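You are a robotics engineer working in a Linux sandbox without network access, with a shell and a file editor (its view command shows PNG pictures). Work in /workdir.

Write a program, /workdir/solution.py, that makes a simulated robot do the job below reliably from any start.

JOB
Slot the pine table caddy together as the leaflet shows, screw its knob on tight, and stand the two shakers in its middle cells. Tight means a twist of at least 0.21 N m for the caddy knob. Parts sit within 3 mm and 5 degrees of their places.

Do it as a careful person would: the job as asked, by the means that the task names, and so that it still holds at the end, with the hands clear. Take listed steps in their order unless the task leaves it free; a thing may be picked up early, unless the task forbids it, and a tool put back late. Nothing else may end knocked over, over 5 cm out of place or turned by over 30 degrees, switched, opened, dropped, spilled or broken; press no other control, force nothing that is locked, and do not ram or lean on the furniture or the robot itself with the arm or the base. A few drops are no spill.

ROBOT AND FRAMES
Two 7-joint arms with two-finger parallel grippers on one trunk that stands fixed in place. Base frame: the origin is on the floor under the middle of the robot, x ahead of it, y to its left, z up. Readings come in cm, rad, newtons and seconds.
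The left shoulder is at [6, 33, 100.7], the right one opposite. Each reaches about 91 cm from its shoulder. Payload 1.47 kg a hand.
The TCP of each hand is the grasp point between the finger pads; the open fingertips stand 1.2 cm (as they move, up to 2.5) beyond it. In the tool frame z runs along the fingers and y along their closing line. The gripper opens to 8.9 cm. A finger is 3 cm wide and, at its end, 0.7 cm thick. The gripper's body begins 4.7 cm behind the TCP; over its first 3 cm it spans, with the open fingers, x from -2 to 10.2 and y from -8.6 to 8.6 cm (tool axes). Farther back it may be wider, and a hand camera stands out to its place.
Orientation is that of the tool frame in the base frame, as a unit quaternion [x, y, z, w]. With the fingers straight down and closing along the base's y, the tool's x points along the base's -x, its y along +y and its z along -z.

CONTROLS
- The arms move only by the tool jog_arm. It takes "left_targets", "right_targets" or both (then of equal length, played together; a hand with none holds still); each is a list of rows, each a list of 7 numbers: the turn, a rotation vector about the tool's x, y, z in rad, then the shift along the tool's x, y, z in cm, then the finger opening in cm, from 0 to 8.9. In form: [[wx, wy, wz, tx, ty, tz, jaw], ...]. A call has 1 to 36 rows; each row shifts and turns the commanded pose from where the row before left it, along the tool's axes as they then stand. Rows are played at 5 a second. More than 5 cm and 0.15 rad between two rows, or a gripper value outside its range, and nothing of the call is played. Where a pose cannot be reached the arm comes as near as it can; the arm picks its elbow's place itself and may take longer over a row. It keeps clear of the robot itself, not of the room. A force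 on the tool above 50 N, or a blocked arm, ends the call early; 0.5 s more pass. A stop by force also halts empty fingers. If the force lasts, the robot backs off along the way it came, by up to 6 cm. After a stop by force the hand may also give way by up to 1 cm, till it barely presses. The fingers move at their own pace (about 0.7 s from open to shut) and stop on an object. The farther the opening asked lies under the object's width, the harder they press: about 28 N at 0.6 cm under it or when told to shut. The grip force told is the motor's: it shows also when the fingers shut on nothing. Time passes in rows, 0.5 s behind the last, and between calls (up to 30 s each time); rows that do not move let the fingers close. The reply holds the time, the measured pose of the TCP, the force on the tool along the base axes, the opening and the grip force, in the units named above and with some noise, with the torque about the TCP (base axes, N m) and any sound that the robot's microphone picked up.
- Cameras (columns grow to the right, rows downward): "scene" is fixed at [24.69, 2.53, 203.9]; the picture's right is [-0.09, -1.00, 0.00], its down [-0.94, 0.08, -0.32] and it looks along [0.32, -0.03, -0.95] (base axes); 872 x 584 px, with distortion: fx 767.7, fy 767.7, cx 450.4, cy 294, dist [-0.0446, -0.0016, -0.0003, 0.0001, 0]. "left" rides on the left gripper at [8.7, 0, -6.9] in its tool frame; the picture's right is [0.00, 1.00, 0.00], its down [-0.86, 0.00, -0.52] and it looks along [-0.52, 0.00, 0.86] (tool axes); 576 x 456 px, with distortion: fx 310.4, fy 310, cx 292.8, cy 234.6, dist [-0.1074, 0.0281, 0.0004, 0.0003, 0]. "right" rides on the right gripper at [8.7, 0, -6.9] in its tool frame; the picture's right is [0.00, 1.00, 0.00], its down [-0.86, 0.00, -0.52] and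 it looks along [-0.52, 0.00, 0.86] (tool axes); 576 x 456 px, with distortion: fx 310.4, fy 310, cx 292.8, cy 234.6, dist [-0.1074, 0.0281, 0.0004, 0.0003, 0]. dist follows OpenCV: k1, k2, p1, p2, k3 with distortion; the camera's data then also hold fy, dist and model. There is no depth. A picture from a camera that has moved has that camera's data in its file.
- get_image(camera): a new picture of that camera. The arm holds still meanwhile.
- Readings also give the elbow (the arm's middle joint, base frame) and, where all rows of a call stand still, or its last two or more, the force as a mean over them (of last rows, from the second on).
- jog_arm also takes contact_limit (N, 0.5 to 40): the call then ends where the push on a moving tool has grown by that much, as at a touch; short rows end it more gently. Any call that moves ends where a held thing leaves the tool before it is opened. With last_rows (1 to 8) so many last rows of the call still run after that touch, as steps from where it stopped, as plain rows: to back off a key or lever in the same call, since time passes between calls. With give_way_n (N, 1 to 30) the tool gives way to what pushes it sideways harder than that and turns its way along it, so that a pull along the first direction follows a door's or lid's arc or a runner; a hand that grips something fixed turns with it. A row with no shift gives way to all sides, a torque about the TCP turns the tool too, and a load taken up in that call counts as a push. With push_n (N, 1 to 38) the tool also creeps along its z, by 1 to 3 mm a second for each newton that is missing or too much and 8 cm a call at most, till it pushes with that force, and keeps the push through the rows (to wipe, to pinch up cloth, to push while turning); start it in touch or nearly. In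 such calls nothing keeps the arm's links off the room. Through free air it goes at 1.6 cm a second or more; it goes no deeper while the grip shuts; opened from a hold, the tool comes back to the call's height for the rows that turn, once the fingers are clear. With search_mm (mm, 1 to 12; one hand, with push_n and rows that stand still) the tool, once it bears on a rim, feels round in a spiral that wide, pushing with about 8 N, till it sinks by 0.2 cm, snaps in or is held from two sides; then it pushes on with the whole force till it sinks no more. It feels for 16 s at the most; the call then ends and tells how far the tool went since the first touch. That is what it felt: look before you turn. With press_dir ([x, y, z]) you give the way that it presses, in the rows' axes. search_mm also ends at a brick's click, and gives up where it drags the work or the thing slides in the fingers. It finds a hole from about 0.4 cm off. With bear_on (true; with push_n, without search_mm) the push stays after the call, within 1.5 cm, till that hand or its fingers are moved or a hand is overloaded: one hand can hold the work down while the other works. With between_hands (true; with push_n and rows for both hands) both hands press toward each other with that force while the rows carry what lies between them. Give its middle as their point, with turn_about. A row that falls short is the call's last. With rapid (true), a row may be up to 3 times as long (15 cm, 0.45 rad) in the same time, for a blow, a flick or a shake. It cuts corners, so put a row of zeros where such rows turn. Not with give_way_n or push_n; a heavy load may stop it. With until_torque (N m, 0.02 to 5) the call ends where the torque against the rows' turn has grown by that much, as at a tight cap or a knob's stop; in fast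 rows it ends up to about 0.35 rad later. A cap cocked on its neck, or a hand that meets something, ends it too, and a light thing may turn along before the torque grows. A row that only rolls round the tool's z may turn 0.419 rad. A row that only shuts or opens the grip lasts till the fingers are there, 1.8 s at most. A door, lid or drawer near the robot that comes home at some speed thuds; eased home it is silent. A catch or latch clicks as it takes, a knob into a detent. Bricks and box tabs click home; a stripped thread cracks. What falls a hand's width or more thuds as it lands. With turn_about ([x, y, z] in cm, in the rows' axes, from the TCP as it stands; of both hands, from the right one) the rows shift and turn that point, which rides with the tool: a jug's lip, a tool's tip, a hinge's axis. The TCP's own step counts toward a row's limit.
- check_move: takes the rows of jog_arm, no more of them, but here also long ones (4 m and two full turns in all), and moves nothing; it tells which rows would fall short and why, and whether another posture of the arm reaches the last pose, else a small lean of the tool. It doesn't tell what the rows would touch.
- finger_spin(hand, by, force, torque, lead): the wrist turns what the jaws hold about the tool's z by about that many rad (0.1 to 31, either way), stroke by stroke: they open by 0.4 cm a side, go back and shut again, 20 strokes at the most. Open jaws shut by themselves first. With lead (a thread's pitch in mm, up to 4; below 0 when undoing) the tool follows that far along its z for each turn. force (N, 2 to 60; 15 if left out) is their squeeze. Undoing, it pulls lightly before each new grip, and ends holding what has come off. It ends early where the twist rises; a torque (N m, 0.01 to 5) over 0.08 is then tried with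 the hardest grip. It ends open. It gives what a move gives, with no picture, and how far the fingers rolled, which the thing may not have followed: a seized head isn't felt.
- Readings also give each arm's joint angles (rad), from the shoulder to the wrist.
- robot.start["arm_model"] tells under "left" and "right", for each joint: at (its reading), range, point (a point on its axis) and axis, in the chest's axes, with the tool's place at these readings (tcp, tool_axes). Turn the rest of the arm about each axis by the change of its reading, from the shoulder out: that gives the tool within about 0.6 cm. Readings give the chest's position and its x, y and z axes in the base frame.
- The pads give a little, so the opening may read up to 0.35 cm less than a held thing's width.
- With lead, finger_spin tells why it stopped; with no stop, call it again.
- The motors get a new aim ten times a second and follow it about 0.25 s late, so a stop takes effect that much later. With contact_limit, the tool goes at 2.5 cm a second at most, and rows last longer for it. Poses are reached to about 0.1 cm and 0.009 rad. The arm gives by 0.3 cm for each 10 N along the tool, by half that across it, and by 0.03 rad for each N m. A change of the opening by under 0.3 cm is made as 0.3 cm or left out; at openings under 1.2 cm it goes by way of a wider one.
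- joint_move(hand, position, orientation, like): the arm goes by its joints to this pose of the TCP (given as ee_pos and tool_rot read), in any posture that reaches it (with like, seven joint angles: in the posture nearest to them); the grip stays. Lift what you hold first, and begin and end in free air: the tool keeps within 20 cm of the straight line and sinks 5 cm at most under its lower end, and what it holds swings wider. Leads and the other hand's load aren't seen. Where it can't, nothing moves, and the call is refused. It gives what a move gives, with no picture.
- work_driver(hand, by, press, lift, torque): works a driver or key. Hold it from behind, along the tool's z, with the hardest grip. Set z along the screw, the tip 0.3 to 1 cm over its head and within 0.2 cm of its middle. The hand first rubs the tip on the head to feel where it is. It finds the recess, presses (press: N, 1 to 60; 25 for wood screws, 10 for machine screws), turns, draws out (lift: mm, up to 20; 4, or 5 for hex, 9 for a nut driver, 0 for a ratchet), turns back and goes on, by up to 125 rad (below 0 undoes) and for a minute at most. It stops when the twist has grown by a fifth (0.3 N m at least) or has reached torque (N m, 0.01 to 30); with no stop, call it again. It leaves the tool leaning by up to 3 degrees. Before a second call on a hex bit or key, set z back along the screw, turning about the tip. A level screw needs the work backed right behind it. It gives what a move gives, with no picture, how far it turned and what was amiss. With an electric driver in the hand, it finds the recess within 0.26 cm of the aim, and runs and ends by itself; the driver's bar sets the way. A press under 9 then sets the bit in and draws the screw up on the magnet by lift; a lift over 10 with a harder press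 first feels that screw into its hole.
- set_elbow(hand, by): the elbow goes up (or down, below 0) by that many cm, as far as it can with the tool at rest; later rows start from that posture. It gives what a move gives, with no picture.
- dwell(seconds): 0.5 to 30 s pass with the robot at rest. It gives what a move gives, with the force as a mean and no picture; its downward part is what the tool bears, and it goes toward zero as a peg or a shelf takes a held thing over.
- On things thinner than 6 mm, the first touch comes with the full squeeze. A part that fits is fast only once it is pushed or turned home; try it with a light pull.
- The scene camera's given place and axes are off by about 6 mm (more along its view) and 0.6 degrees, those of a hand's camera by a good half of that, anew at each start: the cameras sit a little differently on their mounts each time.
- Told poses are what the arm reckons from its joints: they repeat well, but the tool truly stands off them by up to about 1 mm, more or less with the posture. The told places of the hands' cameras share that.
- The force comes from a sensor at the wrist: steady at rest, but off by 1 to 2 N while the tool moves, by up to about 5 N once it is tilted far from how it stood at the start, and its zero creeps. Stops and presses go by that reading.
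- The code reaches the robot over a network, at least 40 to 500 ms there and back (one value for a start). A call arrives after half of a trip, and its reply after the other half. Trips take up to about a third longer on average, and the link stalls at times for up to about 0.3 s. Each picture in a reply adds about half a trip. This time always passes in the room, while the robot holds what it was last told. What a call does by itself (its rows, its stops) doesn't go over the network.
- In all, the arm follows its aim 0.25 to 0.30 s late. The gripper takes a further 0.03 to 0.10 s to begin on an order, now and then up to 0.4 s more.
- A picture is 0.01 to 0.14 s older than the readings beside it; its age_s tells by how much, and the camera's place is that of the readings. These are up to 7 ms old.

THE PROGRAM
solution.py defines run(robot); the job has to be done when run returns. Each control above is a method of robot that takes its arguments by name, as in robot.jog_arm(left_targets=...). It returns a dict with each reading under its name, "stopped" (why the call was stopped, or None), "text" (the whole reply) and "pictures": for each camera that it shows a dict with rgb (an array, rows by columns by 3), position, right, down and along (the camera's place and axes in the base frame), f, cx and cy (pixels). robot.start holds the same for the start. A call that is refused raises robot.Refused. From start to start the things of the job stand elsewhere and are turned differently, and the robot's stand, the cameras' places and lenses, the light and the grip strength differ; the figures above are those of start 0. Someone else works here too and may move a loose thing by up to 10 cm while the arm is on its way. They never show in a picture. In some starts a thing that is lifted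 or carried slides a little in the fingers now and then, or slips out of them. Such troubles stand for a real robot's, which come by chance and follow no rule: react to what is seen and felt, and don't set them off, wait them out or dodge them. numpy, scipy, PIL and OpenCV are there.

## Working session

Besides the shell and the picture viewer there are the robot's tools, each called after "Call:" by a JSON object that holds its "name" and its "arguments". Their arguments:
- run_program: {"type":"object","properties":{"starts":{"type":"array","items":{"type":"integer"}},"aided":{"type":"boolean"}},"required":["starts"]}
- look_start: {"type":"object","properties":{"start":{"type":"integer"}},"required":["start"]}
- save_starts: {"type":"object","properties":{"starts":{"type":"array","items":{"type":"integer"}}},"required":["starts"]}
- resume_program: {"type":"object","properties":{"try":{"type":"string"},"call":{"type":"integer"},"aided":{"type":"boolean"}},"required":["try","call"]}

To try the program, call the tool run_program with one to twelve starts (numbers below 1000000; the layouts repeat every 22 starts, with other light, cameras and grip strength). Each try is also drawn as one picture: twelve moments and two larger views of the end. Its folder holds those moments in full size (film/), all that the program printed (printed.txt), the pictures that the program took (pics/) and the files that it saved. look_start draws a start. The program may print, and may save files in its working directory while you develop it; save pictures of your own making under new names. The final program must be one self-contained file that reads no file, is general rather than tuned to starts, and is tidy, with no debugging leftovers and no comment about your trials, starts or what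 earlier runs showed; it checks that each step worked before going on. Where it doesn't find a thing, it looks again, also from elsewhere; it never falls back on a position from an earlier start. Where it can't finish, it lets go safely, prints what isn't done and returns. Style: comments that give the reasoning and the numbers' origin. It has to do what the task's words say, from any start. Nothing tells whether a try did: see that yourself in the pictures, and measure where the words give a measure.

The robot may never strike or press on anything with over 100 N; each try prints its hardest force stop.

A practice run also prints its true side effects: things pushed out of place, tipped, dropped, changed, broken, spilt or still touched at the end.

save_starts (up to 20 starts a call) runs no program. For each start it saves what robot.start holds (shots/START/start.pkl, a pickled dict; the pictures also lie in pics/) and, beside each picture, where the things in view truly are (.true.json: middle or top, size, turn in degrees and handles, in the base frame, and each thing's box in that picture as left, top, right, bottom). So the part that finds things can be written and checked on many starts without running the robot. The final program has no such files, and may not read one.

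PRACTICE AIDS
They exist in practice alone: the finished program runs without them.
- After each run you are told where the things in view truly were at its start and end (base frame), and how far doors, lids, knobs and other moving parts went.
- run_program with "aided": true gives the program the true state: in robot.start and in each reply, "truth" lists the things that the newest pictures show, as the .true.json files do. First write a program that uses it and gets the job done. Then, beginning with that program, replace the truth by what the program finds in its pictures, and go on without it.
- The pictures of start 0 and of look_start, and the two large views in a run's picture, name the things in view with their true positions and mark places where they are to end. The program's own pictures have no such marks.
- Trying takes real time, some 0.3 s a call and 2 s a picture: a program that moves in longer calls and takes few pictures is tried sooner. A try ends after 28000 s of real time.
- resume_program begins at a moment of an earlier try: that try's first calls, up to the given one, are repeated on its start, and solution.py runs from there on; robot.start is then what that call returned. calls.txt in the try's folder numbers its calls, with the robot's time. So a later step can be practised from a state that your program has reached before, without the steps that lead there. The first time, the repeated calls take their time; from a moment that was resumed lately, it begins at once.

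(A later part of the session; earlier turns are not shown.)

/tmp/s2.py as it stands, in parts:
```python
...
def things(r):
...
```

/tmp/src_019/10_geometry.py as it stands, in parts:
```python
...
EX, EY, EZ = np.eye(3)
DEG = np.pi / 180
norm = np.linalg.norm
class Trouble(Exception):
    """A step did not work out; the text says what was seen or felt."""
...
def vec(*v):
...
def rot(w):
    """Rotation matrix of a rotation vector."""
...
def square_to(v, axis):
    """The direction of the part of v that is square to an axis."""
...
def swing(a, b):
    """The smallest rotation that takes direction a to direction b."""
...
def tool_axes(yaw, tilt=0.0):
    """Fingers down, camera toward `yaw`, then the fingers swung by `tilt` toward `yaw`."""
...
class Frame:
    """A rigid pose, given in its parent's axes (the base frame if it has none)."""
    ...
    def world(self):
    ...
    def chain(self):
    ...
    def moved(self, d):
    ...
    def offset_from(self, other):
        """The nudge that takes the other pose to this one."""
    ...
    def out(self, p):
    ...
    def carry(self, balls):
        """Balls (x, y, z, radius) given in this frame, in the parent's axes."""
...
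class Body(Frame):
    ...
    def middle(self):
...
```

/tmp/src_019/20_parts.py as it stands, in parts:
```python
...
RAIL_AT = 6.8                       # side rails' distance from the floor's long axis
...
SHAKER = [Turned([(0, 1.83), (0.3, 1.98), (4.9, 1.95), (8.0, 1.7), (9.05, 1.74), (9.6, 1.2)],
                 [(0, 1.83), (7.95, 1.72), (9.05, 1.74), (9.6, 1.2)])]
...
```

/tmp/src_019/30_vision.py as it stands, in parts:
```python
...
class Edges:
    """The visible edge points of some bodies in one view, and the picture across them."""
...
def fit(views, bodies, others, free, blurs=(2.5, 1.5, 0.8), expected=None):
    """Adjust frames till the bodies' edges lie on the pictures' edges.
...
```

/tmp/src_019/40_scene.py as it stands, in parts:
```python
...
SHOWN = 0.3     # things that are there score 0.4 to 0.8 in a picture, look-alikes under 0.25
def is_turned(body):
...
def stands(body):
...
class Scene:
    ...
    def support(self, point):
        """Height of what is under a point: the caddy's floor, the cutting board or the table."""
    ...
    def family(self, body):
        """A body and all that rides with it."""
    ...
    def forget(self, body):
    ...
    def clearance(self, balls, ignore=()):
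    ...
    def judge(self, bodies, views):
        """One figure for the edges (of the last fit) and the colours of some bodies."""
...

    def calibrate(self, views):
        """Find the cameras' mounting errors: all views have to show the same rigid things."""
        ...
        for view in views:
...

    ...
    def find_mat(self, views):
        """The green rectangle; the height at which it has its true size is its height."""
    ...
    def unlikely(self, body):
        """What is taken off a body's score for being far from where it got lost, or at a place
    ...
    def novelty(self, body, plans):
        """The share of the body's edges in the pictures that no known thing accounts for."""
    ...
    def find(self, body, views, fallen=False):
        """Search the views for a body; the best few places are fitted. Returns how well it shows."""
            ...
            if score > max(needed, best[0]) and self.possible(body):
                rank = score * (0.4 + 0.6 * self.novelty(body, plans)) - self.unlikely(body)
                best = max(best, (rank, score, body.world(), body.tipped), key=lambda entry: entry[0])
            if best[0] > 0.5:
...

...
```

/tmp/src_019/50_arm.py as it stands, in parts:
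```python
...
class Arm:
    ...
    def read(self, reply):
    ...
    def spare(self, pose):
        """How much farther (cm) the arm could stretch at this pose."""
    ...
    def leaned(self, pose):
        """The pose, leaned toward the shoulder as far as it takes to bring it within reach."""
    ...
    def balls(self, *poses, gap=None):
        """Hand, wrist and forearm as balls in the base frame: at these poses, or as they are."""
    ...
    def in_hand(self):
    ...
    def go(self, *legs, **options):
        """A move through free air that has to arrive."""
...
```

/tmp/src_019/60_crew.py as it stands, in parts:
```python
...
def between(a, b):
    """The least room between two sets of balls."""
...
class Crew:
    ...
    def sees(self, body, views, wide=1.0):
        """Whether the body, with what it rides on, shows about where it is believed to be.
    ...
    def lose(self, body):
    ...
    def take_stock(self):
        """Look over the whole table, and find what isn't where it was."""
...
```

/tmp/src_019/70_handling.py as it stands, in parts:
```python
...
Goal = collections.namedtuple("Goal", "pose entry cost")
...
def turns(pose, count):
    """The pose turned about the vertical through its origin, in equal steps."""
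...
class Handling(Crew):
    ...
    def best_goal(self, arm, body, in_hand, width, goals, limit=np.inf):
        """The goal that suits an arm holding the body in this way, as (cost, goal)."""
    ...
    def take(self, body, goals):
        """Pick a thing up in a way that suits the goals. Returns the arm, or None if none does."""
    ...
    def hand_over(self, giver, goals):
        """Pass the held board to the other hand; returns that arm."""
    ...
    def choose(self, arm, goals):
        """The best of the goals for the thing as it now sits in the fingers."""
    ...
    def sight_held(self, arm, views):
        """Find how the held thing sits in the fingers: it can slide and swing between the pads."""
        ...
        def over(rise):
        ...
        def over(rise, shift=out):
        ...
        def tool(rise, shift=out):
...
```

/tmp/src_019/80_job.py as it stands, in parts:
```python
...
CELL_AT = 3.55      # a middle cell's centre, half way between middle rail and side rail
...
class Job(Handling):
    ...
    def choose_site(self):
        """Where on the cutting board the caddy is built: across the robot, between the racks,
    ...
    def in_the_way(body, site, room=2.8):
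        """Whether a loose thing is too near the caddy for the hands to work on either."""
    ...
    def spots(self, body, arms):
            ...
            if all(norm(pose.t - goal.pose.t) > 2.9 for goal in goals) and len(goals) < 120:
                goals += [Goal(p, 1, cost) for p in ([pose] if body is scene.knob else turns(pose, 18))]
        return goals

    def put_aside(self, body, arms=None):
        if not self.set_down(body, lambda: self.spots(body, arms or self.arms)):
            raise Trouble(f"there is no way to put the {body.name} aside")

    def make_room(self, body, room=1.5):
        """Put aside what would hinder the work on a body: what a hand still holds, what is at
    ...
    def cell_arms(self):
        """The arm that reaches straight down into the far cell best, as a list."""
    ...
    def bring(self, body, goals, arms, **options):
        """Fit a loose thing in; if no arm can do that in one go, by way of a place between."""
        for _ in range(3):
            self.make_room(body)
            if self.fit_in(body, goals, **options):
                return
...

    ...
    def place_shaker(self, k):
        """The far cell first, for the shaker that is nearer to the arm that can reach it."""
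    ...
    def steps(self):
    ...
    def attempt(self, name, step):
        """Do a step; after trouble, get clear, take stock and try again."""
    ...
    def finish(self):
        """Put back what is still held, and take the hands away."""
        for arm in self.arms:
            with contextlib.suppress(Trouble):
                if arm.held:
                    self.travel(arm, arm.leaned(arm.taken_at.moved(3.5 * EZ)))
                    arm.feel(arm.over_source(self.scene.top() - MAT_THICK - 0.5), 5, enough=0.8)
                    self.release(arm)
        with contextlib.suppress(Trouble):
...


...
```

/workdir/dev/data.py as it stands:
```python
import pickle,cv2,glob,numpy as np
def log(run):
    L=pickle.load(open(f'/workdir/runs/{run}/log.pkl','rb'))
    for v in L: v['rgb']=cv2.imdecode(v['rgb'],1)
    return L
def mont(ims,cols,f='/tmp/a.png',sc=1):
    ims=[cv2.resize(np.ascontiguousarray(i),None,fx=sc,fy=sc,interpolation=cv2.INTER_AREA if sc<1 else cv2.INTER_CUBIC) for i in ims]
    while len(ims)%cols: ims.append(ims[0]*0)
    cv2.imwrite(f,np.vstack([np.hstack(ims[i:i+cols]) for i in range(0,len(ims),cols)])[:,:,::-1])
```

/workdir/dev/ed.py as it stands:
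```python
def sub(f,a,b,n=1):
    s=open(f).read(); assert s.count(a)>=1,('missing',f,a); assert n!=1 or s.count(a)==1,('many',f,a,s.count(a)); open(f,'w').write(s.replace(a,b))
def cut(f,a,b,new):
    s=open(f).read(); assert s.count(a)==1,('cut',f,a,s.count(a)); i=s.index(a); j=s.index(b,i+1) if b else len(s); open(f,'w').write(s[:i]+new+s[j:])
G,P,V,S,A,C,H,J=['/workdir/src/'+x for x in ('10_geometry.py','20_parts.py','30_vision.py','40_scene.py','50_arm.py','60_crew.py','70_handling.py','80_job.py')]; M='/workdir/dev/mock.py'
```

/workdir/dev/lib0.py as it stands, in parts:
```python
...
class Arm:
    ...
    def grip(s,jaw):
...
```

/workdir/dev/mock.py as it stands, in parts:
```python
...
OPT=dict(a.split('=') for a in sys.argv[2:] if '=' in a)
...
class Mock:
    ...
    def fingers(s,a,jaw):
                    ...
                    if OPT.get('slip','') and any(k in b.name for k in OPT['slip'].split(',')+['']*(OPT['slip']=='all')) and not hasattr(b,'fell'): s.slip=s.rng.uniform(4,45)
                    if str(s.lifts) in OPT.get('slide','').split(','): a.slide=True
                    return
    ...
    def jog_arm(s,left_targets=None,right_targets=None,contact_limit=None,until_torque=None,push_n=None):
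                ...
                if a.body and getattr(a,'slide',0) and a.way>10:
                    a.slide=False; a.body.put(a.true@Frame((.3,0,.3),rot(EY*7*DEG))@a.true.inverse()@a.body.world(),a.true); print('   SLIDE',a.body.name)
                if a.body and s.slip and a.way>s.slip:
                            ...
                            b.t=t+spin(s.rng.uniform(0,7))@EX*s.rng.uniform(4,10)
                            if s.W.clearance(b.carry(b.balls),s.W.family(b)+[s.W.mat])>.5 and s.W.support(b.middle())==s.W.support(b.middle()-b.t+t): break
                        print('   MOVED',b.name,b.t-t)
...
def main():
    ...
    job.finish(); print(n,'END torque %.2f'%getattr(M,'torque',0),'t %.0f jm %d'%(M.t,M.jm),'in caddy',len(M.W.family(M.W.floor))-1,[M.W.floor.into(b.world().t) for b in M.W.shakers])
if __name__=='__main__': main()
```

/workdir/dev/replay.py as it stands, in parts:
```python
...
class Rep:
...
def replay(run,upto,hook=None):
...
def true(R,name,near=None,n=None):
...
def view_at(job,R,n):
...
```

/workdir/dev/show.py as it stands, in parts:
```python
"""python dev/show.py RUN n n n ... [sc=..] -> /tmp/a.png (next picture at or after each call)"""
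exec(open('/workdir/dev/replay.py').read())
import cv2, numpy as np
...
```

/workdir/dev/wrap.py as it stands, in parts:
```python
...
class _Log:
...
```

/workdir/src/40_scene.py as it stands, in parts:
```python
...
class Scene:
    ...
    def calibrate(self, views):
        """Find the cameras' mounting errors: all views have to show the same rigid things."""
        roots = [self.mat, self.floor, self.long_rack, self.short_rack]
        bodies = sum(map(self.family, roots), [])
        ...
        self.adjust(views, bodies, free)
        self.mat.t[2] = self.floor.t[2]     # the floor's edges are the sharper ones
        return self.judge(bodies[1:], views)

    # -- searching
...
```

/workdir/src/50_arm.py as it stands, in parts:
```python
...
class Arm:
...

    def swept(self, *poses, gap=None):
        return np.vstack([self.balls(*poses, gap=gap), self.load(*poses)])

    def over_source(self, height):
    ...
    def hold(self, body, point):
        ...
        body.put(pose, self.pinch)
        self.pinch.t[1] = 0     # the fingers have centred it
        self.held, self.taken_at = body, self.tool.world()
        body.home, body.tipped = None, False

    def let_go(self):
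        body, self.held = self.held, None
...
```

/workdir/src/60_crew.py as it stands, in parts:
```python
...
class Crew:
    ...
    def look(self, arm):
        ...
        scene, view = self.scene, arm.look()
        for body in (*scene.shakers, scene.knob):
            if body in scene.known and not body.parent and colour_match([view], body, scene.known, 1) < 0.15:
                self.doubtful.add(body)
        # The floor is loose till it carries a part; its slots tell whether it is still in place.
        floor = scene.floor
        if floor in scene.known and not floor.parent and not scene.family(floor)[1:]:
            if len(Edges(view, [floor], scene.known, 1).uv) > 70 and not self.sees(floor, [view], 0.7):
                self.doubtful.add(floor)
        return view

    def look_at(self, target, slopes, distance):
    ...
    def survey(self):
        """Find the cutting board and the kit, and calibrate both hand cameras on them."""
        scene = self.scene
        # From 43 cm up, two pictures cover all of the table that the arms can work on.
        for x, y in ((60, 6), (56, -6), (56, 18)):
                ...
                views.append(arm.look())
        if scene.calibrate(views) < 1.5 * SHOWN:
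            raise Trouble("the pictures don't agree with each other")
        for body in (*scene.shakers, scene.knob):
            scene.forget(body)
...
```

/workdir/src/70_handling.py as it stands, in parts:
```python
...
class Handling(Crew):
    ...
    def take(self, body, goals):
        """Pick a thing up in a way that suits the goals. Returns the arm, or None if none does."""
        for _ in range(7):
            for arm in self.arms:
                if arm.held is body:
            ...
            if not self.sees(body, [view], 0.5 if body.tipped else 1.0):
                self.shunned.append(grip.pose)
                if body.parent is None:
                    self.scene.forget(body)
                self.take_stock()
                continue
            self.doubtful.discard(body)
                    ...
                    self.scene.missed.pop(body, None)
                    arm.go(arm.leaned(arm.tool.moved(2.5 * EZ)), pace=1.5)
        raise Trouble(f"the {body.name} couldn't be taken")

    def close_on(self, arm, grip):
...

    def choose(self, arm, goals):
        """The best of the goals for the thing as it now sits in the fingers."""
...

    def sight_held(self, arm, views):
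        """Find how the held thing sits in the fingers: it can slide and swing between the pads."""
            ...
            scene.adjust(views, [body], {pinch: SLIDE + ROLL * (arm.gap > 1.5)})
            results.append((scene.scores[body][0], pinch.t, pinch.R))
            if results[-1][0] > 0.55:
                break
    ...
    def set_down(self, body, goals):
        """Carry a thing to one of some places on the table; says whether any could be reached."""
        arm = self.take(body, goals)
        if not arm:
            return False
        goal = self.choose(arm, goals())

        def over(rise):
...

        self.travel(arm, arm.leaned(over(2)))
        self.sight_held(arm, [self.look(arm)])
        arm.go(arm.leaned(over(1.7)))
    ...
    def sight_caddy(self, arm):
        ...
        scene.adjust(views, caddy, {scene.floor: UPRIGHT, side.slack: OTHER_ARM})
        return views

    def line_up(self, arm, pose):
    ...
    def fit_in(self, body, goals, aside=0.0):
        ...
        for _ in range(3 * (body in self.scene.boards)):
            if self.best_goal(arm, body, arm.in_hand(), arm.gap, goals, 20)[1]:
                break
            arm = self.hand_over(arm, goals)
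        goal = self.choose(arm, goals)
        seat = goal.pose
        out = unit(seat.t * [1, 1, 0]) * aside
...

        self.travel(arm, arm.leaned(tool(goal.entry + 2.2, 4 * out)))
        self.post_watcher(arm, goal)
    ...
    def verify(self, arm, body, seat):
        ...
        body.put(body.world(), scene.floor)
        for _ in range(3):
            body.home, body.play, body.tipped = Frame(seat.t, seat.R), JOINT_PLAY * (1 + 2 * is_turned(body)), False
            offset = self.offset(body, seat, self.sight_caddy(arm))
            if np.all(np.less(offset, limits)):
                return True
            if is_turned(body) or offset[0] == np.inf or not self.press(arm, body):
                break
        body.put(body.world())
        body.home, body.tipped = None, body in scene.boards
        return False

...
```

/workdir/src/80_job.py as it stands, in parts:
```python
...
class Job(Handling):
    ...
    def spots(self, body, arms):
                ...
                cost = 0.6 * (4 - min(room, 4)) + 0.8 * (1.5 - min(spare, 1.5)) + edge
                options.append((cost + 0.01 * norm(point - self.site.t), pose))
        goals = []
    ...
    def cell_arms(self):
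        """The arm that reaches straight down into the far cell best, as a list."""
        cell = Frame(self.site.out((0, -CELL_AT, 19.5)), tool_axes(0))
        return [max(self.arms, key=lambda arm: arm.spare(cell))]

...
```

View /tmp/a.png

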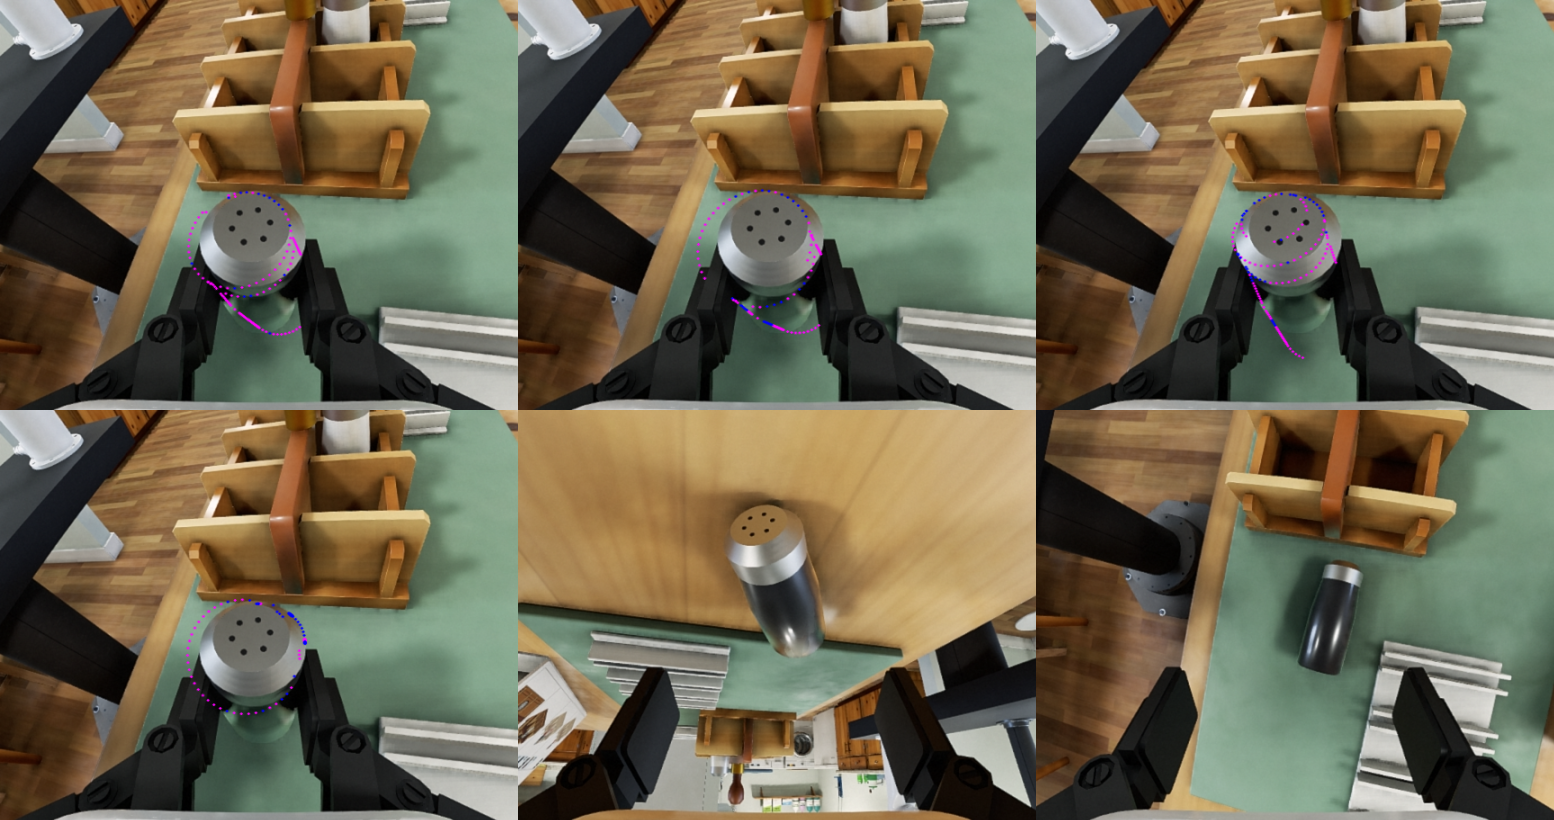

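```bash
cd /workdir && python3 - <<'E'
exec(open('dev/ed.py').read())
# squaring of shakers
sub(A,'''        self.pinch.t[1] = 0     # the fingers have centred it
''','''        self.pinch.t[1] = 0     # the fingers have centred it
        if body.shapes is SHAKER:   # and they turn a cylinder square to them
            R = swing(body.R[:, 2], square_to(body.R[:, 2], EY))
            body.t, body.R = R @ body.t, R @ body.R
''')
sub(H,'''            results.append((scene.scores[body][0], pinch.t, pinch.R))
''','''            results.append((scene.scores[body][0] - 0.004 * abs(slant), pinch.t, pinch.R))
''')
# sag
sub(A,'''    def swept(self, *poses, gap=None):
        return np.vstack([self.balls(*poses, gap=gap), self.load(*poses)])
''','''    def sag(self):
        """How far the held thing can slide down unnoticed: as far as the pads overlap it."""
        return 0.0 if not self.held else 1.2 if is_turned(self.held) else 3.0

    def swept(self, *poses, gap=None):
        """The room to keep free for the arm and for its load, which may have slid down."""
        load = self.load(*poses)
        return np.vstack([self.balls(*poses, gap=gap), load, load - vec(0, 0, self.sag(), 0)])
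''')
sub(H,'''        self.travel(arm, arm.leaned(over(2)))
''','''        self.travel(arm, arm.leaned(over(arm.sag() + 0.8)))
''')
sub(H,"arm.leaned(tool(goal.entry + 2.2, 4 * out))","arm.leaned(tool(goal.entry + 1 + arm.sag(), 4 * out))")
# floor false alarms
cut(C,'''        floor = scene.floor
        if floor in scene.known and not floor.parent''','''        return view
''','''        floor = scene.floor
        bare = floor in scene.known and not floor.parent and not scene.family(floor)[1:]
        if bare and len(Edges(view, [floor], scene.known, 1).uv) > 70:
            if not self.sees(floor, [view], 0.7) and scene.scores[floor][0] < SHOWN:
                self.doubtful.add(floor)
''')
# racks one slot off
sub(S,'''    def calibrate(self, views):''','''    def absent(self, bodies):
        """Those of the bodies that should have shown in the last fit, but didn't at all."""
        return [b for b in bodies if self.scores[b][1] > 80 and self.scores[b][0] < 0.4 * SHOWN]

    def calibrate(self, views):''')
sub(S,'''                rank = score * (0.4 + 0.6 * self.novelty(body, plans)) - self.unlikely(body)
''','''                # A rack that is mistaken by one slot fits well, but for one board.
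                share = 0.5 if self.absent(self.family(body)) else 1
                rank = share * score * (0.4 + 0.6 * self.novelty(body, plans)) - self.unlikely(body)
''')
sub(C,'''        if scene.calibrate(views) < 1.5 * SHOWN:
            raise Trouble("the pictures don't agree with each other")
''','''        for _ in range(3):
            score = scene.calibrate(views)
            mistaken = {b.chain()[-1] for b in scene.absent([scene.floor, *scene.boards])}
            if score > 1.5 * SHOWN and not mistaken:
                break
            for body in mistaken:
                scene.find(body, views[:2])
        else:
            raise Trouble("the pictures don't agree with each other")
''')
sub(H,'''                self.shunned.append(grip.pose)
                if body.parent is None:
                    self.scene.forget(body)
                self.take_stock()
''','''                # Either it has been moved, or the rack that it stands in.
                self.shunned.append(grip.pose)
                if body.parent and unseen:
                    self.lose(body)
                self.scene.forget(body.chain()[-1])
                self.take_stock()
                unseen = True
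''')
sub(H,'''Returns the arm, or None if none does."""
        for _ in range(7):''','''Returns the arm, or None if none does."""
        unseen = False
        for _ in range(7):''')
E
grep -n "def forget" -A6 src/40_scene.py; cat > /tmp/hk16.py <<'E'
exec(compile(open('/workdir/dev/mock.py').read().replace("if __name__=='__main__': main()",""),'mock','exec'),globals())
E
cat > /tmp/t7.py <<'E'
import sys
exec(open('/tmp/hk16.py').read())
for n in range(22):
    M=Mock(n); job=Job(M); job.scene=M.W; job.choose_site(); site=job.site
    cell=Frame(site.out((0,-CELL_AT,19.5)),tool_axes(0)); rail = Frame(site.out((0, -RAIL_AT, 8)), site.R @ tool_axes(np.pi, 30 * DEG)); cross = Frame(site.out((10.2, 0, 13)), site.R @ tool_axes(-np.pi / 2, 35 * DEG))
    print(n,M.W.mat.t[:2],site.t[:2],'cell',np.array([a.spare(cell) for a in job.arms]),'rail %.1f cross %.1f'%(job.arms[0].spare(rail),job.arms[1].spare(cross)),job.arms[0].shoulder)
E
python3 /tmp/t7.py 0; grep -v " OK t" /tmp/mock/c_16.txt | head -30 | cut -c1-120; grep "lay the" /tmp/mock/c_16.txt
```

```text
71:    def forget(self, body):
72-        if body in self.known:
73-            self.missed[body].append(body.middle())
74-        self.known = self.besides(self.family(body))
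75-
76-    def room(self, points, ignore=()):
77-        """Each point's distance from the table and all that is on it."""
0 [69.64  4.4 ] [62.3   8.03] cell [ 3.27 -4.05] rail 6.3 cross 3.7 [  5.98  33.02 100.7 ]
1 [69.5  1.6] [62.1  6.1] cell [ 2.77 -2.85] rail 6.3 cross 5.6 [  6.02  33.02 100.71]
2 [69.34  7.7 ] [61.95  8.33] cell [ 3.72 -3.94] rail 6.7 cross 3.6 [  5.99  32.98 100.72]
3 [69.1 -0.4] [61.7  4.1] cell [ 2.29 -1.52] rail 6.2 cross 7.3 [  6.    33.01 100.7 ]
4 [67.7  7.2] [60.3  8.2] cell [ 5.12 -2.58] rail 8.5 cross 5.1 [  6.    33.02 100.7 ]
5 [68.44 12.8 ] [61.01 10.93] cell [ 5.45 -4.67] rail 8.1 cross 2.2 [  5.99  33.   100.7 ]
6 [69.  9.] [61.6  8.5] cell [ 4.11 -3.79] rail 7.3 cross 4.0 [  6.    32.98 100.7 ]
7 [69.8  9.3] [62.4 11.3] cell [ 4.35 -5.97] rail 7.0 cross 1.4 [  6.01  33.02 100.68]
8 [69.24  0.  ] [61.92  4.63] cell [ 2.31 -1.94] rail 5.9 cross 6.5 [  6.01  33.   100.69]
9 [69.3 12.8] [61.9 10.8] cell [ 4.64 -5.31] rail 7.4 cross 2.1 [  6.   33.  100.7]
10 [68.88 14.52] [61.42 12.78] cell [ 5.67 -6.  ] rail 7.7 cross 0.2 [  6.    33.01 100.71]
11 [69.2  6.4] [61.8  9.4] cell [ 4.25 -4.43] rail 7.3 cross 3.2 [  6.01  33.   100.68]
12 [69.  9.] [61.6  8.5] cell [ 4.11 -3.78] rail 7.3 cross 4.0 [  6.    32.99 100.7 ]
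13 [68.54  9.4 ] [61.12  8.03] cell [ 4.33 -3.1 ] rail 7.5 cross 4.4 [  6.    33.01 100.7 ]
14 [69.  9.] [61.6  8.5] cell [ 4.1  -3.78] rail 7.3 cross 4.0 [  6.    33.   100.69]
15 [69.06 -3.2 ] [61.58  1.18] cell [ 1.16 -0.01] rail 5.8 cross 9.8 [  6.01  32.98 100.69]
16 [70.04  6.9 ] [62.67  8.53] cell [ 3.17 -4.6 ] rail 6.1 cross 3.0 [  6.01  33.   100.72]
17 [70.18  9.22] [62.74  7.98] cell [ 2.87 -4.32] rail 5.6 cross 3.1 [  6.    33.01 100.7 ]
18 [70.18  8.12] [62.79  8.38] cell [ 2.96 -4.58] rail 5.7 cross 2.8 [  6.    33.01 100.68]
19 [69.  9.] [61.6 11. ] cell [ 4.95 -5.2 ] rail 7.7 cross 2.1 [  5.98  33.02 100.69]
20 [69.2  8.8] [61.8  8.3] cell [ 3.85 -3.83] rail 7.1 cross 4.0 [  5.99  33.   100.7 ]
21 [68.3  9.5] [60.9  8. ] cell [ 4.55 -2.94] rail 7.9 cross 4.9 [  6.01  33.   100.71]
   set down caddy floor [62.66  8.56 74.68] drop -0.02 lean 0.1
   seated side rail lateral 0.01 high -0.01 lean 0.1
   seated side rail lateral 0.03 high -0.04 lean 0.2
   seated cross board lateral 0.02 high -0.02 lean 0.2
   seated cross board lateral 0.05 high -0.01 lean 0.4
   seated cross board lateral 0.05 high -0.02 lean 0.4
   seated cross board lateral 0.04 high -0.03 lean 0.4
   seated middle rail lateral 0.03 high -0.04 lean 0.1
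   seated knob lateral 0.02 high -0.03 lean 0.1
   set down pepper shaker [ 60.57 -19.9   74.63] drop -0.07 lean 0.2
   set down pepper shaker [ 60.57 -19.9   74.64] drop -0.06 lean 0.2
   set down pepper shaker [ 60.57 -19.9   74.63] drop -0.07 lean 0.2
stand shaker 1 in its cell: the shaker is out of reach
   set down pepper shaker [ 60.62 -19.88  74.65] drop -0.05 lean 0.1
   set down pepper shaker [ 60.58 -19.92  74.63] drop -0.07 lean 0.2
   set down pepper shaker [ 63.46 -25.99  74.66] drop -0.04 lean 0.2
stand shaker 1 in its cell: the shaker is out of reach
   set down pepper shaker [ 63.53 -22.94  74.66] drop -0.04 lean 0.1
   set down pepper shaker [ 60.56 -22.89  74.65] drop -0.05 lean 0.2
   set down pepper shaker [ 60.58 -19.92  74.65] drop -0.05 lean 0.2
stand shaker 1 in its cell: the shaker is out of reach
   set down pepper shaker [ 60.52 -22.92  74.63] drop -0.07 lean 0.2
   set down pepper shaker [ 60.46 -25.93  74.63] drop -0.07 lean 0.2
   set down pepper shaker [ 63.47 -25.98  74.64] drop -0.06 lean 0.2
stand shaker 1 in its cell: the shaker is out of reach
   set down pepper shaker [ 63.45 -25.97  74.64] drop -0.06 lean 0.2
   set down pepper shaker [ 60.55 -19.9   74.67] drop -0.03 lean 0.1
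   set down pepper shaker [ 63.47 -25.94  74.64] drop -0.06 lean 0.1
stand shaker 1 in its cell: the shaker is out of reach
   set down pepper shaker [ 63.57 -19.95  74.63] drop -0.07 lean 0.2
16 lay the caddy floor ready OK t 102 calls 50 pics 16 cpu 50 [62.66  8.49 74.65]
```

```bash
cd /workdir && cat > /tmp/t8.py <<'E'
import sys
exec(open('/tmp/hk16.py').read())
n=int(sys.argv[1]); M=Mock(n); job=Job(M); s=job.scene
for k,(name,step) in enumerate(job.steps()[:11]):
    with contextlib.redirect_stdout(None): ok=job.attempt(name,step)
print([b.t for b in s.shakers],[b.t for b in M.W.shakers],[(job.in_the_way(b,job.site),stands(b),b.home,b.parent) for b in s.shakers], job.cell_arms()[0].side)
pl=Job.plan
def plan(j,b,goals):
    r=pl(j,b,goals); print('plan',b.t,len(goals),r and (r[0].side,r[1].pose.R[:,2])); return r
Job.plan=plan
try: job.place_shaker(0)
except Trouble as e: print(e)
E
timeout 550 python3 /tmp/t8.py 16 2>&1 | tail -20 | cut -c1-250
```

```text
[array([ 53.51, -24.75,  74.64]), array([ 61.51, -11.25,  74.68])] [array([ 61.5, -11.2,  74.7]), array([ 53.5, -24.7,  74.7])] [(np.False_, np.True_, None, None), (np.False_, np.True_, None, None)] right
plan [ 53.51 -24.75  74.64] 36 None
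plan [ 53.51 -24.75  74.64] 126 ('right', array([ 0.,  0., -1.]))
   set down pepper shaker [ 60.57 -19.9   74.63] drop -0.07 lean 0.2
plan [ 60.57 -19.97  74.66] 36 None
plan [ 60.57 -19.97  74.66] 126 ('right', array([ 0.,  0., -1.]))
   set down pepper shaker [ 60.57 -19.9   74.64] drop -0.06 lean 0.2
plan [ 60.57 -19.98  74.65] 36 None
plan [ 60.57 -19.98  74.65] 126 ('right', array([ 0.,  0., -1.]))
   set down pepper shaker [ 60.57 -19.9   74.63] drop -0.07 lean 0.2
the shaker is out of reach
```

```bash
cd /workdir && grep -n "self.site\.\(t\|R\|out\)" src/*.py; python3 - <<'E'
exec(open('dev/ed.py').read())
sub(J,"cell = Frame(self.site.out((0, -CELL_AT, 19.5)), tool_axes(0))\n        return","cell = Frame(self.site.world().out((0, -CELL_AT, 19.5)), tool_axes(0))\n        return")
sub(J,"0.01 * norm(point - self.site.t)","0.01 * norm(point - self.site.middle())")
# mock: slides of a given size, on every lift
sub(M,"if str(s.lifts) in OPT.get('slide','').split(','): a.slide=True","if str(s.lifts) in OPT.get('slide','').split(',') or OPT.get('slide')=='all': a.slide=True")
sub(M,"Frame((.3,0,.3),rot(EY*7*DEG))","(Frame((.1,0,.3),rot(EY*5*DEG)) if is_turned(a.body) else Frame(a.true.R.T@EZ*-s.rng.uniform(.3,1.5),rot(EY*s.rng.uniform(-6,6)*DEG*(a.body is not s.W.floor))))")
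E
cat > /tmp/t9.py <<'E'
exec(open('/workdir/dev/replay.py').read())
import sys
load()
for RUN in sys.argv[1:]:
    R=Rep(RUN,23); job=Job(R); s=job.scene; t0=time.time()
    views=[view_at(job,R,n) for n,_ in pics(R,1,40)[:10]]
    two=views[:2]; ok=s.find_mat(two) and [round(s.find(b,two),2) for b in (s.floor,s.long_rack,s.short_rack)]
    a=s.short_rack.t.copy(); sc=s.calibrate(views)
    print(RUN,ok,a,'->',s.short_rack.t,'%.2f'%sc,[b.name for b in s.absent([s.floor,*s.boards])],'min %.2f'%min(s.scores[b][0] for b in s.boards),'%.0fs'%(time.time()-t0),flush=True)
E
(timeout 550 python3 dev/mock.py 16 slide=all > /tmp/m16.txt 2>&1 &); python3 /tmp/t9.py 019_start71 019_start66 019_start67 019_start68 019_start69 019_start70 019_start72 019_start73 019_start74 019_start75 019_start76 019_start77 | cut -c1-200; sleep 60; grep -v "OK t\|SLIDE" /tmp/m16.txt | cut -c1-150
```

```text
src/80_job.py:68:                options.append((cost + 0.01 * norm(point - self.site.t), pose))
src/80_job.py:95:        cell = Frame(self.site.out((0, -CELL_AT, 19.5)), tool_axes(0))
019_start71 [np.float64(0.5), np.float64(0.68), np.float64(0.39)] [ 75.25 -14.12  76.09] -> [ 73.74 -13.2   75.23] 0.47 [] min 0.20 8s
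019_start66 [np.float64(0.77), np.float64(0.62), np.float64(0.62)] [ 74.96 -20.99  75.16] -> [ 74.89 -20.96  74.79] 0.70 [] min 0.60 8s
019_start67 [np.float64(0.6), np.float64(0.61), np.float64(0.7)] [ 76.8  -23.65  75.08] -> [ 75.49 -23.59  74.76] 0.77 [] min 0.71 7s
019_start68 [np.float64(0.78), np.float64(0.71), np.float64(0.71)] [ 74.5  -17.59  75.06] -> [ 74.82 -17.72  74.76] 0.74 [] min 0.65 8s
019_start69 [np.float64(0.73), np.float64(0.61), np.float64(0.7)] [ 74.99 -25.59  74.83] -> [ 74.68 -25.63  74.76] 0.74 [] min 0.70 7s
019_start70 [np.float64(0.59), np.float64(0.53), np.float64(0.65)] [ 72.55 -17.96  74.76] -> [ 73.21 -18.04  74.7 ] 0.75 [] min 0.70 8s
019_start72 [np.float64(0.83), np.float64(0.58), np.float64(0.72)] [ 73.92 -16.29  74.37] -> [ 74.57 -16.27  74.67] 0.73 [] min 0.63 9s
019_start73 [np.float64(0.72), np.float64(0.62), np.float64(0.69)] [ 76.15 -16.11  74.82] -> [ 75.64 -15.92  74.65] 0.71 [] min 0.63 9s
019_start74 [np.float64(0.65), np.float64(0.58), np.float64(0.68)] [ 75.24 -25.22  75.52] -> [ 74.21 -25.39  74.67] 0.75 [] min 0.63 8s
019_start75 [np.float64(0.72), np.float64(0.69), np.float64(0.59)] [ 74.54 -12.26  74.66] -> [ 74.52 -12.49  74.82] 0.74 [] min 0.70 8s
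019_start76 [np.float64(0.64), np.float64(0.69), np.float64(0.59)] [ 73.57 -11.18  74.68] -> [ 73.96 -10.95  74.78] 0.74 [] min 0.71 7s
019_start77 [np.float64(0.85), np.float64(0.66), np.float64(0.71)] [ 74.9  -18.9   74.93] -> [ 75.05 -18.81  74.68] 0.74 [] min 0.69 11s
   set down caddy floor [62.66  8.56 74.68] drop -0.02 lean 0.2
   seated side rail lateral 0.01 high -0.01 lean 0.1
   seated side rail lateral 0.02 high -0.04 lean 0.1
   seated cross board lateral 0.01 high -0.04 lean 0.1
   seated cross board lateral 0.03 high -0.03 lean 0.3
   seated cross board lateral 0.06 high -0.02 lean 0.4
   seated cross board lateral 0.03 high -0.03 lean 0.2
   seated middle rail lateral 0.02 high -0.03 lean 0.1
   seated knob lateral 0.01 high -0.03 lean 0.1
   seated salt shaker lateral 0.02 high -0.00 lean 0.1
   seated pepper shaker lateral 0.01 high -0.00 lean 0.1
16 END torque 0.31 t 601 jm 9 in caddy 10 [array([ 0.02, -3.55,  1.4 ]), array([-0.01,  3.55,  1.4 ])]
```

```bash
cd /workdir && python3 - <<'E'
exec(open('dev/ed.py').read())
cut(C,'''        for _ in range(3):
            score = scene.calibrate(views)''','''        for body in (*scene.shakers, scene.knob):
            scene.forget''','''        # Till then the search could be misled, so what fits poorly afterwards is sought anew.
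        for _ in range(3):
            scene.calibrate(views)
            poor = [b.chain()[-1] for b in (scene.floor, *scene.boards) if scene.scores[b][0] < 1.5 * SHOWN]
            if not poor or not all(scene.find(body, views[:2]) for body in dict.fromkeys(poor)):
                break
        if poor:
            raise Trouble(f"the pictures of the {poor[0].name} don't agree with each other")
''')
sub(S,'''        self.mat.t[2] = self.floor.t[2]     # the floor's edges are the sharper ones
        return self.judge(bodies[1:], views)
''','''        self.mat.t[2] = self.floor.t[2]     # the floor's edges are the sharper ones
''')
cut(S,'''    def absent(self, bodies):''','''    def calibrate(self''','')
sub(S,'''                share = 0.5 if self.absent(self.family(body)) else 1
                rank = share * score''','''                gaps = [b for b in self.family(body) if self.scores[b][1] > 80 and self.scores[b][0] < 0.12]
                rank = 0.5 ** len(gaps) * score''')
E
cat > /tmp/t9.py <<'E'
exec(open('/workdir/dev/replay.py').read())
import sys
load()
for RUN in sys.argv[1:]:
    R=Rep(RUN,23); job=Job(R); s=job.scene; t0=time.time()
    views=[view_at(job,R,n) for n,_ in pics(R,1,40)[:10]]
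    two=views[:2]; ok=s.find_mat(two); print(RUN,'mat',s.mat.t,[round(float(s.find(b,two)),2) for b in (s.floor,s.long_rack,s.short_rack)])
    for _ in range(3):
        s.calibrate(views); print('  ',s.short_rack.t,np.array([s.scores[b][0] for b in (s.floor,*s.boards)]),[a.mount.offset_from(Frame())*[1,1,1,57,57,57] for a in job.arms])
        poor = [b.chain()[-1] for b in (s.floor, *s.boards) if s.scores[b][0] < 1.5 * SHOWN]
        if not poor or not all(s.find(body, views[:2]) for body in dict.fromkeys(poor)): break
E
python3 /tmp/t9.py 019_start71 019_start74| cut -c1-250
```

```text
019_start71 mat [69.43 11.49 75.48] [0.5, 0.68, 0.39]
   [ 73.74 -13.2   75.23] [0.52 0.52 0.59 0.63 0.28 0.3  0.2  0.27] [array([ 0.38,  0.  , -0.4 , -0.33,  0.14, -0.17]), array([ 0.13, -0.21, -0.33, -0.41, -0.28,  0.03])]
   [ 73.37 -12.54  74.69] [0.85 0.73 0.73 0.77 0.75 0.72 0.77 0.74] [array([-0.08,  0.22,  0.41, -0.25,  0.23, -0.28]), array([ 0.05,  0.24, -0.26, -0.14,  0.02,  0.04])]
019_start74 mat [70.33  0.49 75.39] [0.65, 0.58, 0.68]
   [ 74.21 -25.39  74.67] [0.83 0.74 0.74 0.76 0.77 0.73 0.74 0.63] [array([-0.07, -0.1 ,  0.29, -0.04, -0.37, -0.  ]), array([ 0.55,  0.3 ,  0.77, -0.04,  0.26,  0.06])]
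```

```bash
cd /workdir && python3 - <<'E'
exec(open('dev/ed.py').read())
cut(C,'''        # Till then the search could be misled''','''        for body in (*scene.shakers, scene.knob):
            scene.forget''','''        # Uncalibrated views can mislead the search, so what fits poorly afterwards is sought anew.
        for _ in range(3):
            poor = [body for body, score in scene.calibrate(views).items() if score < needed]
            if not poor or not all(scene.find(body, views[:2]) for body in poor):
                break
        if poor:
            raise Trouble(f"the pictures of the {poor[0].name} don't agree with each other")
''')
sub(C,'''calibrate both hand cameras on them."""
        scene = self.scene
''','''calibrate both hand cameras on them."""
        scene, needed = self.scene, SHOWN * (1.5 if self.failures < 2 else 1)
''')
sub(S,'''        self.mat.t[2] = self.floor.t[2]     # the floor's edges are the sharper ones
''','''        self.mat.t[2] = self.floor.t[2]     # the floor's edges are the sharper ones
        return {root: min(self.scores[b][0] for b in self.family(root)[-4:] if b is self.floor or b.home)
                for root in roots[1:]}
''')
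sub(S,'''        """Find the cameras' mounting errors: all views have to show the same rigid things."""''','''        """Find the cameras' mounting errors: all views have to show the same rigid things.
        Returns how well the floor, and the worst board in each rack, then fit."""''')
sub(S,'''        return {root: min(self.scores[b][0] for b in self.family(root)[-4:] if b is self.floor or b.home)
                for root in roots[1:]}
''','''        return {root: min(self.scores[b][0] for b in self.family(root)[1:] or [root])
                for root in roots[1:]}
''')
E
cat > /tmp/t10.py <<'E'
exec(open('/workdir/dev/replay.py').read())
# how wrong could rack/mat be; time split of a clean run
import re,collections
for RUN in ('019_start66','019_start72'):
    T=[l for l in open(f'/workdir/runs/{RUN}/trace.txt') if ' == ' in l]
    print(RUN,[l.split()[1] for l in T])
E
python3 /tmp/t10.py; grep -h "pic.*take>look" runs/019_start6[678]/trace.txt | wc -l; cat /tmp/mock/mk_5.txt | grep -v "OK t\|seated" | cut -c1-150
```

```text
019_start66 ['t53', 't129', 't162', 't204', 't244', 't278', 't314', 't346', 't390', 't443', 't576', 't643', 't698']
019_start72 ['t49', 't124', 't155', 't194', 't231', 't265', 't295', 't326', 't366', 't411', 't531', 't594', 't644']
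38
   set down pepper shaker [58.99 -9.58 74.65] drop -0.05 lean 0.2
   set down salt shaker [70.59 53.22 73.44] drop -0.06 lean 0.1
   set down caddy floor [60.97 10.93 74.67] drop -0.03 lean 0.1
   MOVED knob [3.86 6.05 0.  ]
put the knob on the post: the knob couldn't be taken
5 END torque 0.31 t 736 jm 13 in caddy 10 [array([-0.  , -3.56,  1.4 ]), array([-0.02,  3.56,  1.4 ])]
```

```bash
cd /workdir && cat > /tmp/t11.py <<'E'
import sys
exec(open('/tmp/hk16.py').read())
n=int(sys.argv[1]); M=Mock(n); job=Job(M); s=job.scene
for k,(name,step) in enumerate(job.steps()[:9]):
    with contextlib.redirect_stdout(None): ok=job.attempt(name,step)
pl=Job.plan; se=Job.sees; co=Job.close_on
def plan(j,b,goals):
    r=pl(j,b,goals); print('plan',b.middle(),b.R[:,2],'true',M.W.knob.middle(),M.W.knob.R[:,2],r and (r[0].side,r[1].pose.R[:,2],round(r[1].cost,1))); return r
def sees(j,b,v,w=1.0):
    r=se(j,b,v,w)
    if b is s.knob: print('  sees',r,s.scores[b],b.middle(),b.R[:,2])
    return r
def close_on(j,a,g): r=co(j,a,g); print('  close',r,a.gap); return r
Job.plan,Job.sees,Job.close_on=plan,sees,close_on
job.attempt(*job.steps()[9])
E
(timeout 550 python3 /tmp/t11.py 5 move=knob > /tmp/o1.txt 2>&1 &) ; timeout 550 python3 dev/drops.py 0 cases=7:0,11:0 | cut -c1-250; head -40 /tmp/o1.txt | cut -c1-200
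```

```text
0 s7 r0 ok ho1 t96 cpu22 [  2.54 -32.39   2.5 ] [0. 1. 0.]
0 s11 r0 ok ho0 t81 cpu20 [ -9.86 -15.66   4.8 ] [ 0. -0.  1.]
plan [ 51.95 -30.    74.91] [-0.75  0.66  0.05] true [ 51.9  -30.1   74.86] [-0.74  0.67  0.07] ('right', array([ 0.3 , -0.4 , -0.87]), 1.5)
   MOVED knob [3.86 6.05 0.  ]
  sees False (np.float64(0.004584859176273913), 126) [ 51.95 -30.    74.91] [-0.75  0.66  0.05]
plan [ 55.9  -23.67  75.71] [-0.66  0.69  0.29] true [ 55.76 -24.05  74.86] [-0.74  0.67  0.07] ('right', array([ 0.35, -0.36, -0.87]), 0.7)
  sees False (np.float64(0.2638288576787697), 121) [ 55.9  -23.67  75.71] [-0.66  0.69  0.29]
plan [ 55.9  -23.67  75.7 ] [-0.66  0.69  0.29] true [ 55.76 -24.05  74.86] [-0.74  0.67  0.07] ('right', array([ 0.09, -0.15, -0.98]), 1.0)
  sees False (np.float64(0.29273312280553665), 137) [ 55.9  -23.67  75.7 ] [-0.66  0.69  0.29]
plan [ 55.91 -23.67  75.7 ] [-0.66  0.69  0.29] true [ 55.76 -24.05  74.86] [-0.74  0.67  0.07] ('right', array([-0.03, -0.28, -0.96]), 1.8)
  sees True (np.float64(0.47045326430388396), 142) [ 55.73 -23.68  75.04] [-0.7   0.66  0.25]
  close False 5.4399999999999995
plan [ 55.73 -23.68  75.04] [-0.7   0.66  0.25] true [ 55.76 -24.05  74.86] [-0.74  0.67  0.07] ('right', array([ 0.1 , -0.14, -0.98]), 2.2)
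  sees False (np.float64(0.307977309562887), 130) [ 55.73 -23.68  75.04] [-0.7   0.66  0.25]
  sees True (np.float64(0.6343958694214182), 123) [ 55.87 -23.97  75.36] [-0.71  0.65  0.26]
plan [ 55.87 -23.97  75.36] [-0.71  0.65  0.26] true [ 55.76 -24.05  74.86] [-0.74  0.67  0.07] ('right', array([ 0.37, -0.34, -0.87]), 1.5)
  sees False (np.float64(0.2150447529789499), 105) [ 55.87 -23.97  75.36] [-0.71  0.65  0.26]
  sees True (np.float64(0.6358910331540322), 123) [ 55.87 -23.97  75.36] [-0.71  0.65  0.27]
plan [ 55.87 -23.97  75.36] [-0.71  0.65  0.27] true [ 55.76 -24.05  74.86] [-0.74  0.67  0.07] ('right', array([-0.15,  0.21, -0.97]), 2.2)
  sees True (np.float64(0.5086660694925572), 146) [ 55.72 -23.76  75.18] [-0.7   0.65  0.29]
  close True 3.0800000000000027
put the knob on the post: the knob couldn't be taken
put the knob on the post: the knob stops 0.7 cm above its place
put the knob on the post: the knob can't be brought to its place as it is held
put the knob on the post: the knob can't be brought to its place as it is held
put the knob on the post: the knob can't be brought to its place as it is held
put the knob on the post: the knob can't be brought to its place as it is held
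put the knob on the post: the knob can't be brought to its place as it is held
```

```bash
cd /workdir && python3 - <<'E'
exec(open('dev/ed.py').read())
sub(H,'''        unseen = False
        for _ in range(7):
            for arm in self.arms:
                if arm.held is body:
                    return arm
''','''        for arm in self.arms:
            if arm.held is body:
                return arm
        unseen = False
        for _ in range(7):
''')
sub(H,'''                    arm.go(arm.leaned(arm.tool.moved(2.5 * EZ)), pace=1.5)
''','''                    arm.go(arm.leaned(arm.tool.moved(2.5 * EZ)), pace=1.5)
                    return arm
''')
cut(H,'''    def choose(self, arm, goals):''','''    def sight_held(''','''    def choose(self, arm, goals, limit=np.inf):
        """The best of the goals for the thing as it now sits in the fingers, or None."""
        return self.best_goal(arm, arm.held, arm.in_hand(), arm.gap, goals, limit)[1]

''')
sub(H,'''        arm = self.take(body, goals)
        if not arm:
            return False
        goal = self.choose(arm, goals())
''','''        arm = self.take(body, goals)
        goal = arm and self.choose(arm, goals())
        if not goal:
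            return False
''')
sub(H,'''            if self.best_goal(arm, body, arm.in_hand(), arm.gap, goals, 20)[1]:
                break
            arm = self.hand_over(arm, goals)
        goal = self.choose(arm, goals)
''','''            if self.choose(arm, goals, 20):
                break
            arm = self.hand_over(arm, goals)
        goal = self.choose(arm, goals)
        if not goal and body in self.scene.boards:
            raise Trouble(f"the {body.name} can't be brought to its place as it is held")
        if not goal:
            return False
''')
sub(J,'''        """Fit a loose thing in; if no arm can do that in one go, by way of a place between."""
''','''        """Fit a loose thing in; if no arm can do that in one go, by way of a place between."""
        if self.failures > 1 and any(arm.held is body for arm in self.arms):
            self.put_aside(body, arms)      # for a fresh grip
''')
sub(J,'''                goals += [Goal(p, 1, cost) for p in ([pose] if body is scene.knob else turns(pose, 18))]
        return goals
''','''                goals += [Goal(p, 1, cost) for p in ([pose] if body is scene.knob else turns(pose, 18))]
        # A knob that can only be held from above is stood on its foot instead.
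        for goal in goals[:8] * (body is scene.knob):
            point = goal.pose.out(body.pivot)
            upright = Frame(np.r_[point[:2], scene.support(point)])
            goals += [Goal(p, 1, goal.cost + 8) for p in turns(upright, 12)]
        return goals
''')
sub(M,"if s.W.clearance(b.carry(b.balls),s.W.family(b)+[s.W.mat])>.5 and s.W.support(b.middle())==s.W.support(b.middle()-b.t+t): break","if s.W.clearance(b.carry(b.balls),s.W.family(b)+[s.W.mat])>.5 and s.W.clearance(b.carry(b.balls),s.W.family(b))>-.7 and s.W.support(b.middle())==s.W.support(b.middle()-b.t+t): break")
E
python3 -c "import pyflakes" 2>&1; cat src/*.py | awk '{l=length($0); if(l>110)a++; if(l>105)b++; if(l>100)c++} END{print a,b,c}'; for r in 66 67 68 70 72 73 74 75 76 77; do echo $r $(grep "until_torque': 0.3" runs/019_start$r/trace.txt | sed -E 's/.*Tz ([-0-9.]+).*STOP stopped in row ([0-9]+).*/row\2:\1/; s/.*Tz ([-0-9.]+) q.*/free:\1/'); done
```

```text
Traceback (most recent call last):
  File "<string>", line 1, in <module>
    import pyflakes
ModuleNotFoundError: No module named 'pyflakes'
13 43 94
66 row3:-0.26
67 row5:-0.19
68 row3:-0.21
70 row4:-0.17
72 row4:-0.23
73 row3:-0.33
74 row3:-0.28
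75 row3:-0.22
76 row3:-0.12
77 row3:-0.21
```

```bash
cd /workdir && for r in 66 67 70 76 77; do echo $r $(grep -B5 -A1 "until_torque': 0.3" runs/019_start$r/trace.txt | sed -E 's/.*(set_jaw|stroke) (\{[^}]*\})? *p .* g ([0-9.]+) .*Tz ([-0-9.]+) q.* ([-0-9.]+) (STOP stopped in row ([0-9]+).*)?$/[g\3 T\4 q\5 r\7]/' | cut -c1-40); done; python3 - <<'E'
import pickle
L=pickle.load(open('/workdir/runs/019_start76/log.pkl','rb'))
for n,(a,k,r) in enumerate(L):
    if k.get('until_torque')==0.3: print(r['stopped']); print(L[n-4][2]['stopped']); print(r['left_torque'],r['right_torque'],L[n-1][2]['right_torque'], L[n+1][2]['right_torque'])
E
```

```text
66 [g3.04 T-0.04 q2.34 r] [g3.04 T-0.11 q0.74 r7] [g4.53 T-0.01 q0.74 r] [g4.53 T-0.01 q2.34 r] [g3.04 T-0.04 q2.34 r] [g3.01 T-0.26 q2.23 r3] [g4.53 T-0.01 q2.24 r]
67 [g3.04 T0.0 q2.29 r] [g3.04 T-0.13 q0.67 r7] [g4.53 T-0.02 q0.67 r] [g4.53 T-0.02 q2.29 r] [g3.04 T0.03 q2.29 r] [g3.01 T-0.19 q1.97 r5] [g4.53 T-0.02 q1.97 r]
70 [g3.04 T-0.2 q0.62 r7] [g4.51 T-0.01 q0.63 r] [g4.51 T-0.01 q2.24 r] 300 t607 jog l tighten_knob>stroke>go>mo [g3.04 T0.05 q2.25 r] [g3.04 T-0.17 q1.99 r4] [g4.51 T0.0 q2.00 r]
76 [g3.04 T0.0 q2.38 r] [g3.04 T-0.07 q-0.74 r11] [g4.52 T0.03 q-0.74 r] [g4.52 T0.02 q2.37 r] [g3.04 T-0.03 q2.37 r] [g3.04 T-0.12 q2.15 r3] [g4.52 T0.01 q2.16 r]
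77 [g3.05 T0.0 q2.30 r] [g3.0 T-0.1 q0.70 r7] [g4.53 T0.0 q0.71 r] [g4.53 T0.0 q2.29 r] [g3.05 T-0.04 q2.29 r] [g3.0 T-0.21 q2.07 r3] [g4.53 T0.01 q2.08 r]
stopped in row 3 (left hand): the torque grew by the amount asked; the commanded pose is now the measured one
stopped in row 11 (left hand): the torque grew by the amount asked; the commanded pose is now the measured one
[0.08, -0.04, -0.12] [0.06, -0.03, 0.07] [0.03, -0.04, 0.05] [0.05, -0.04, 0.06]
```

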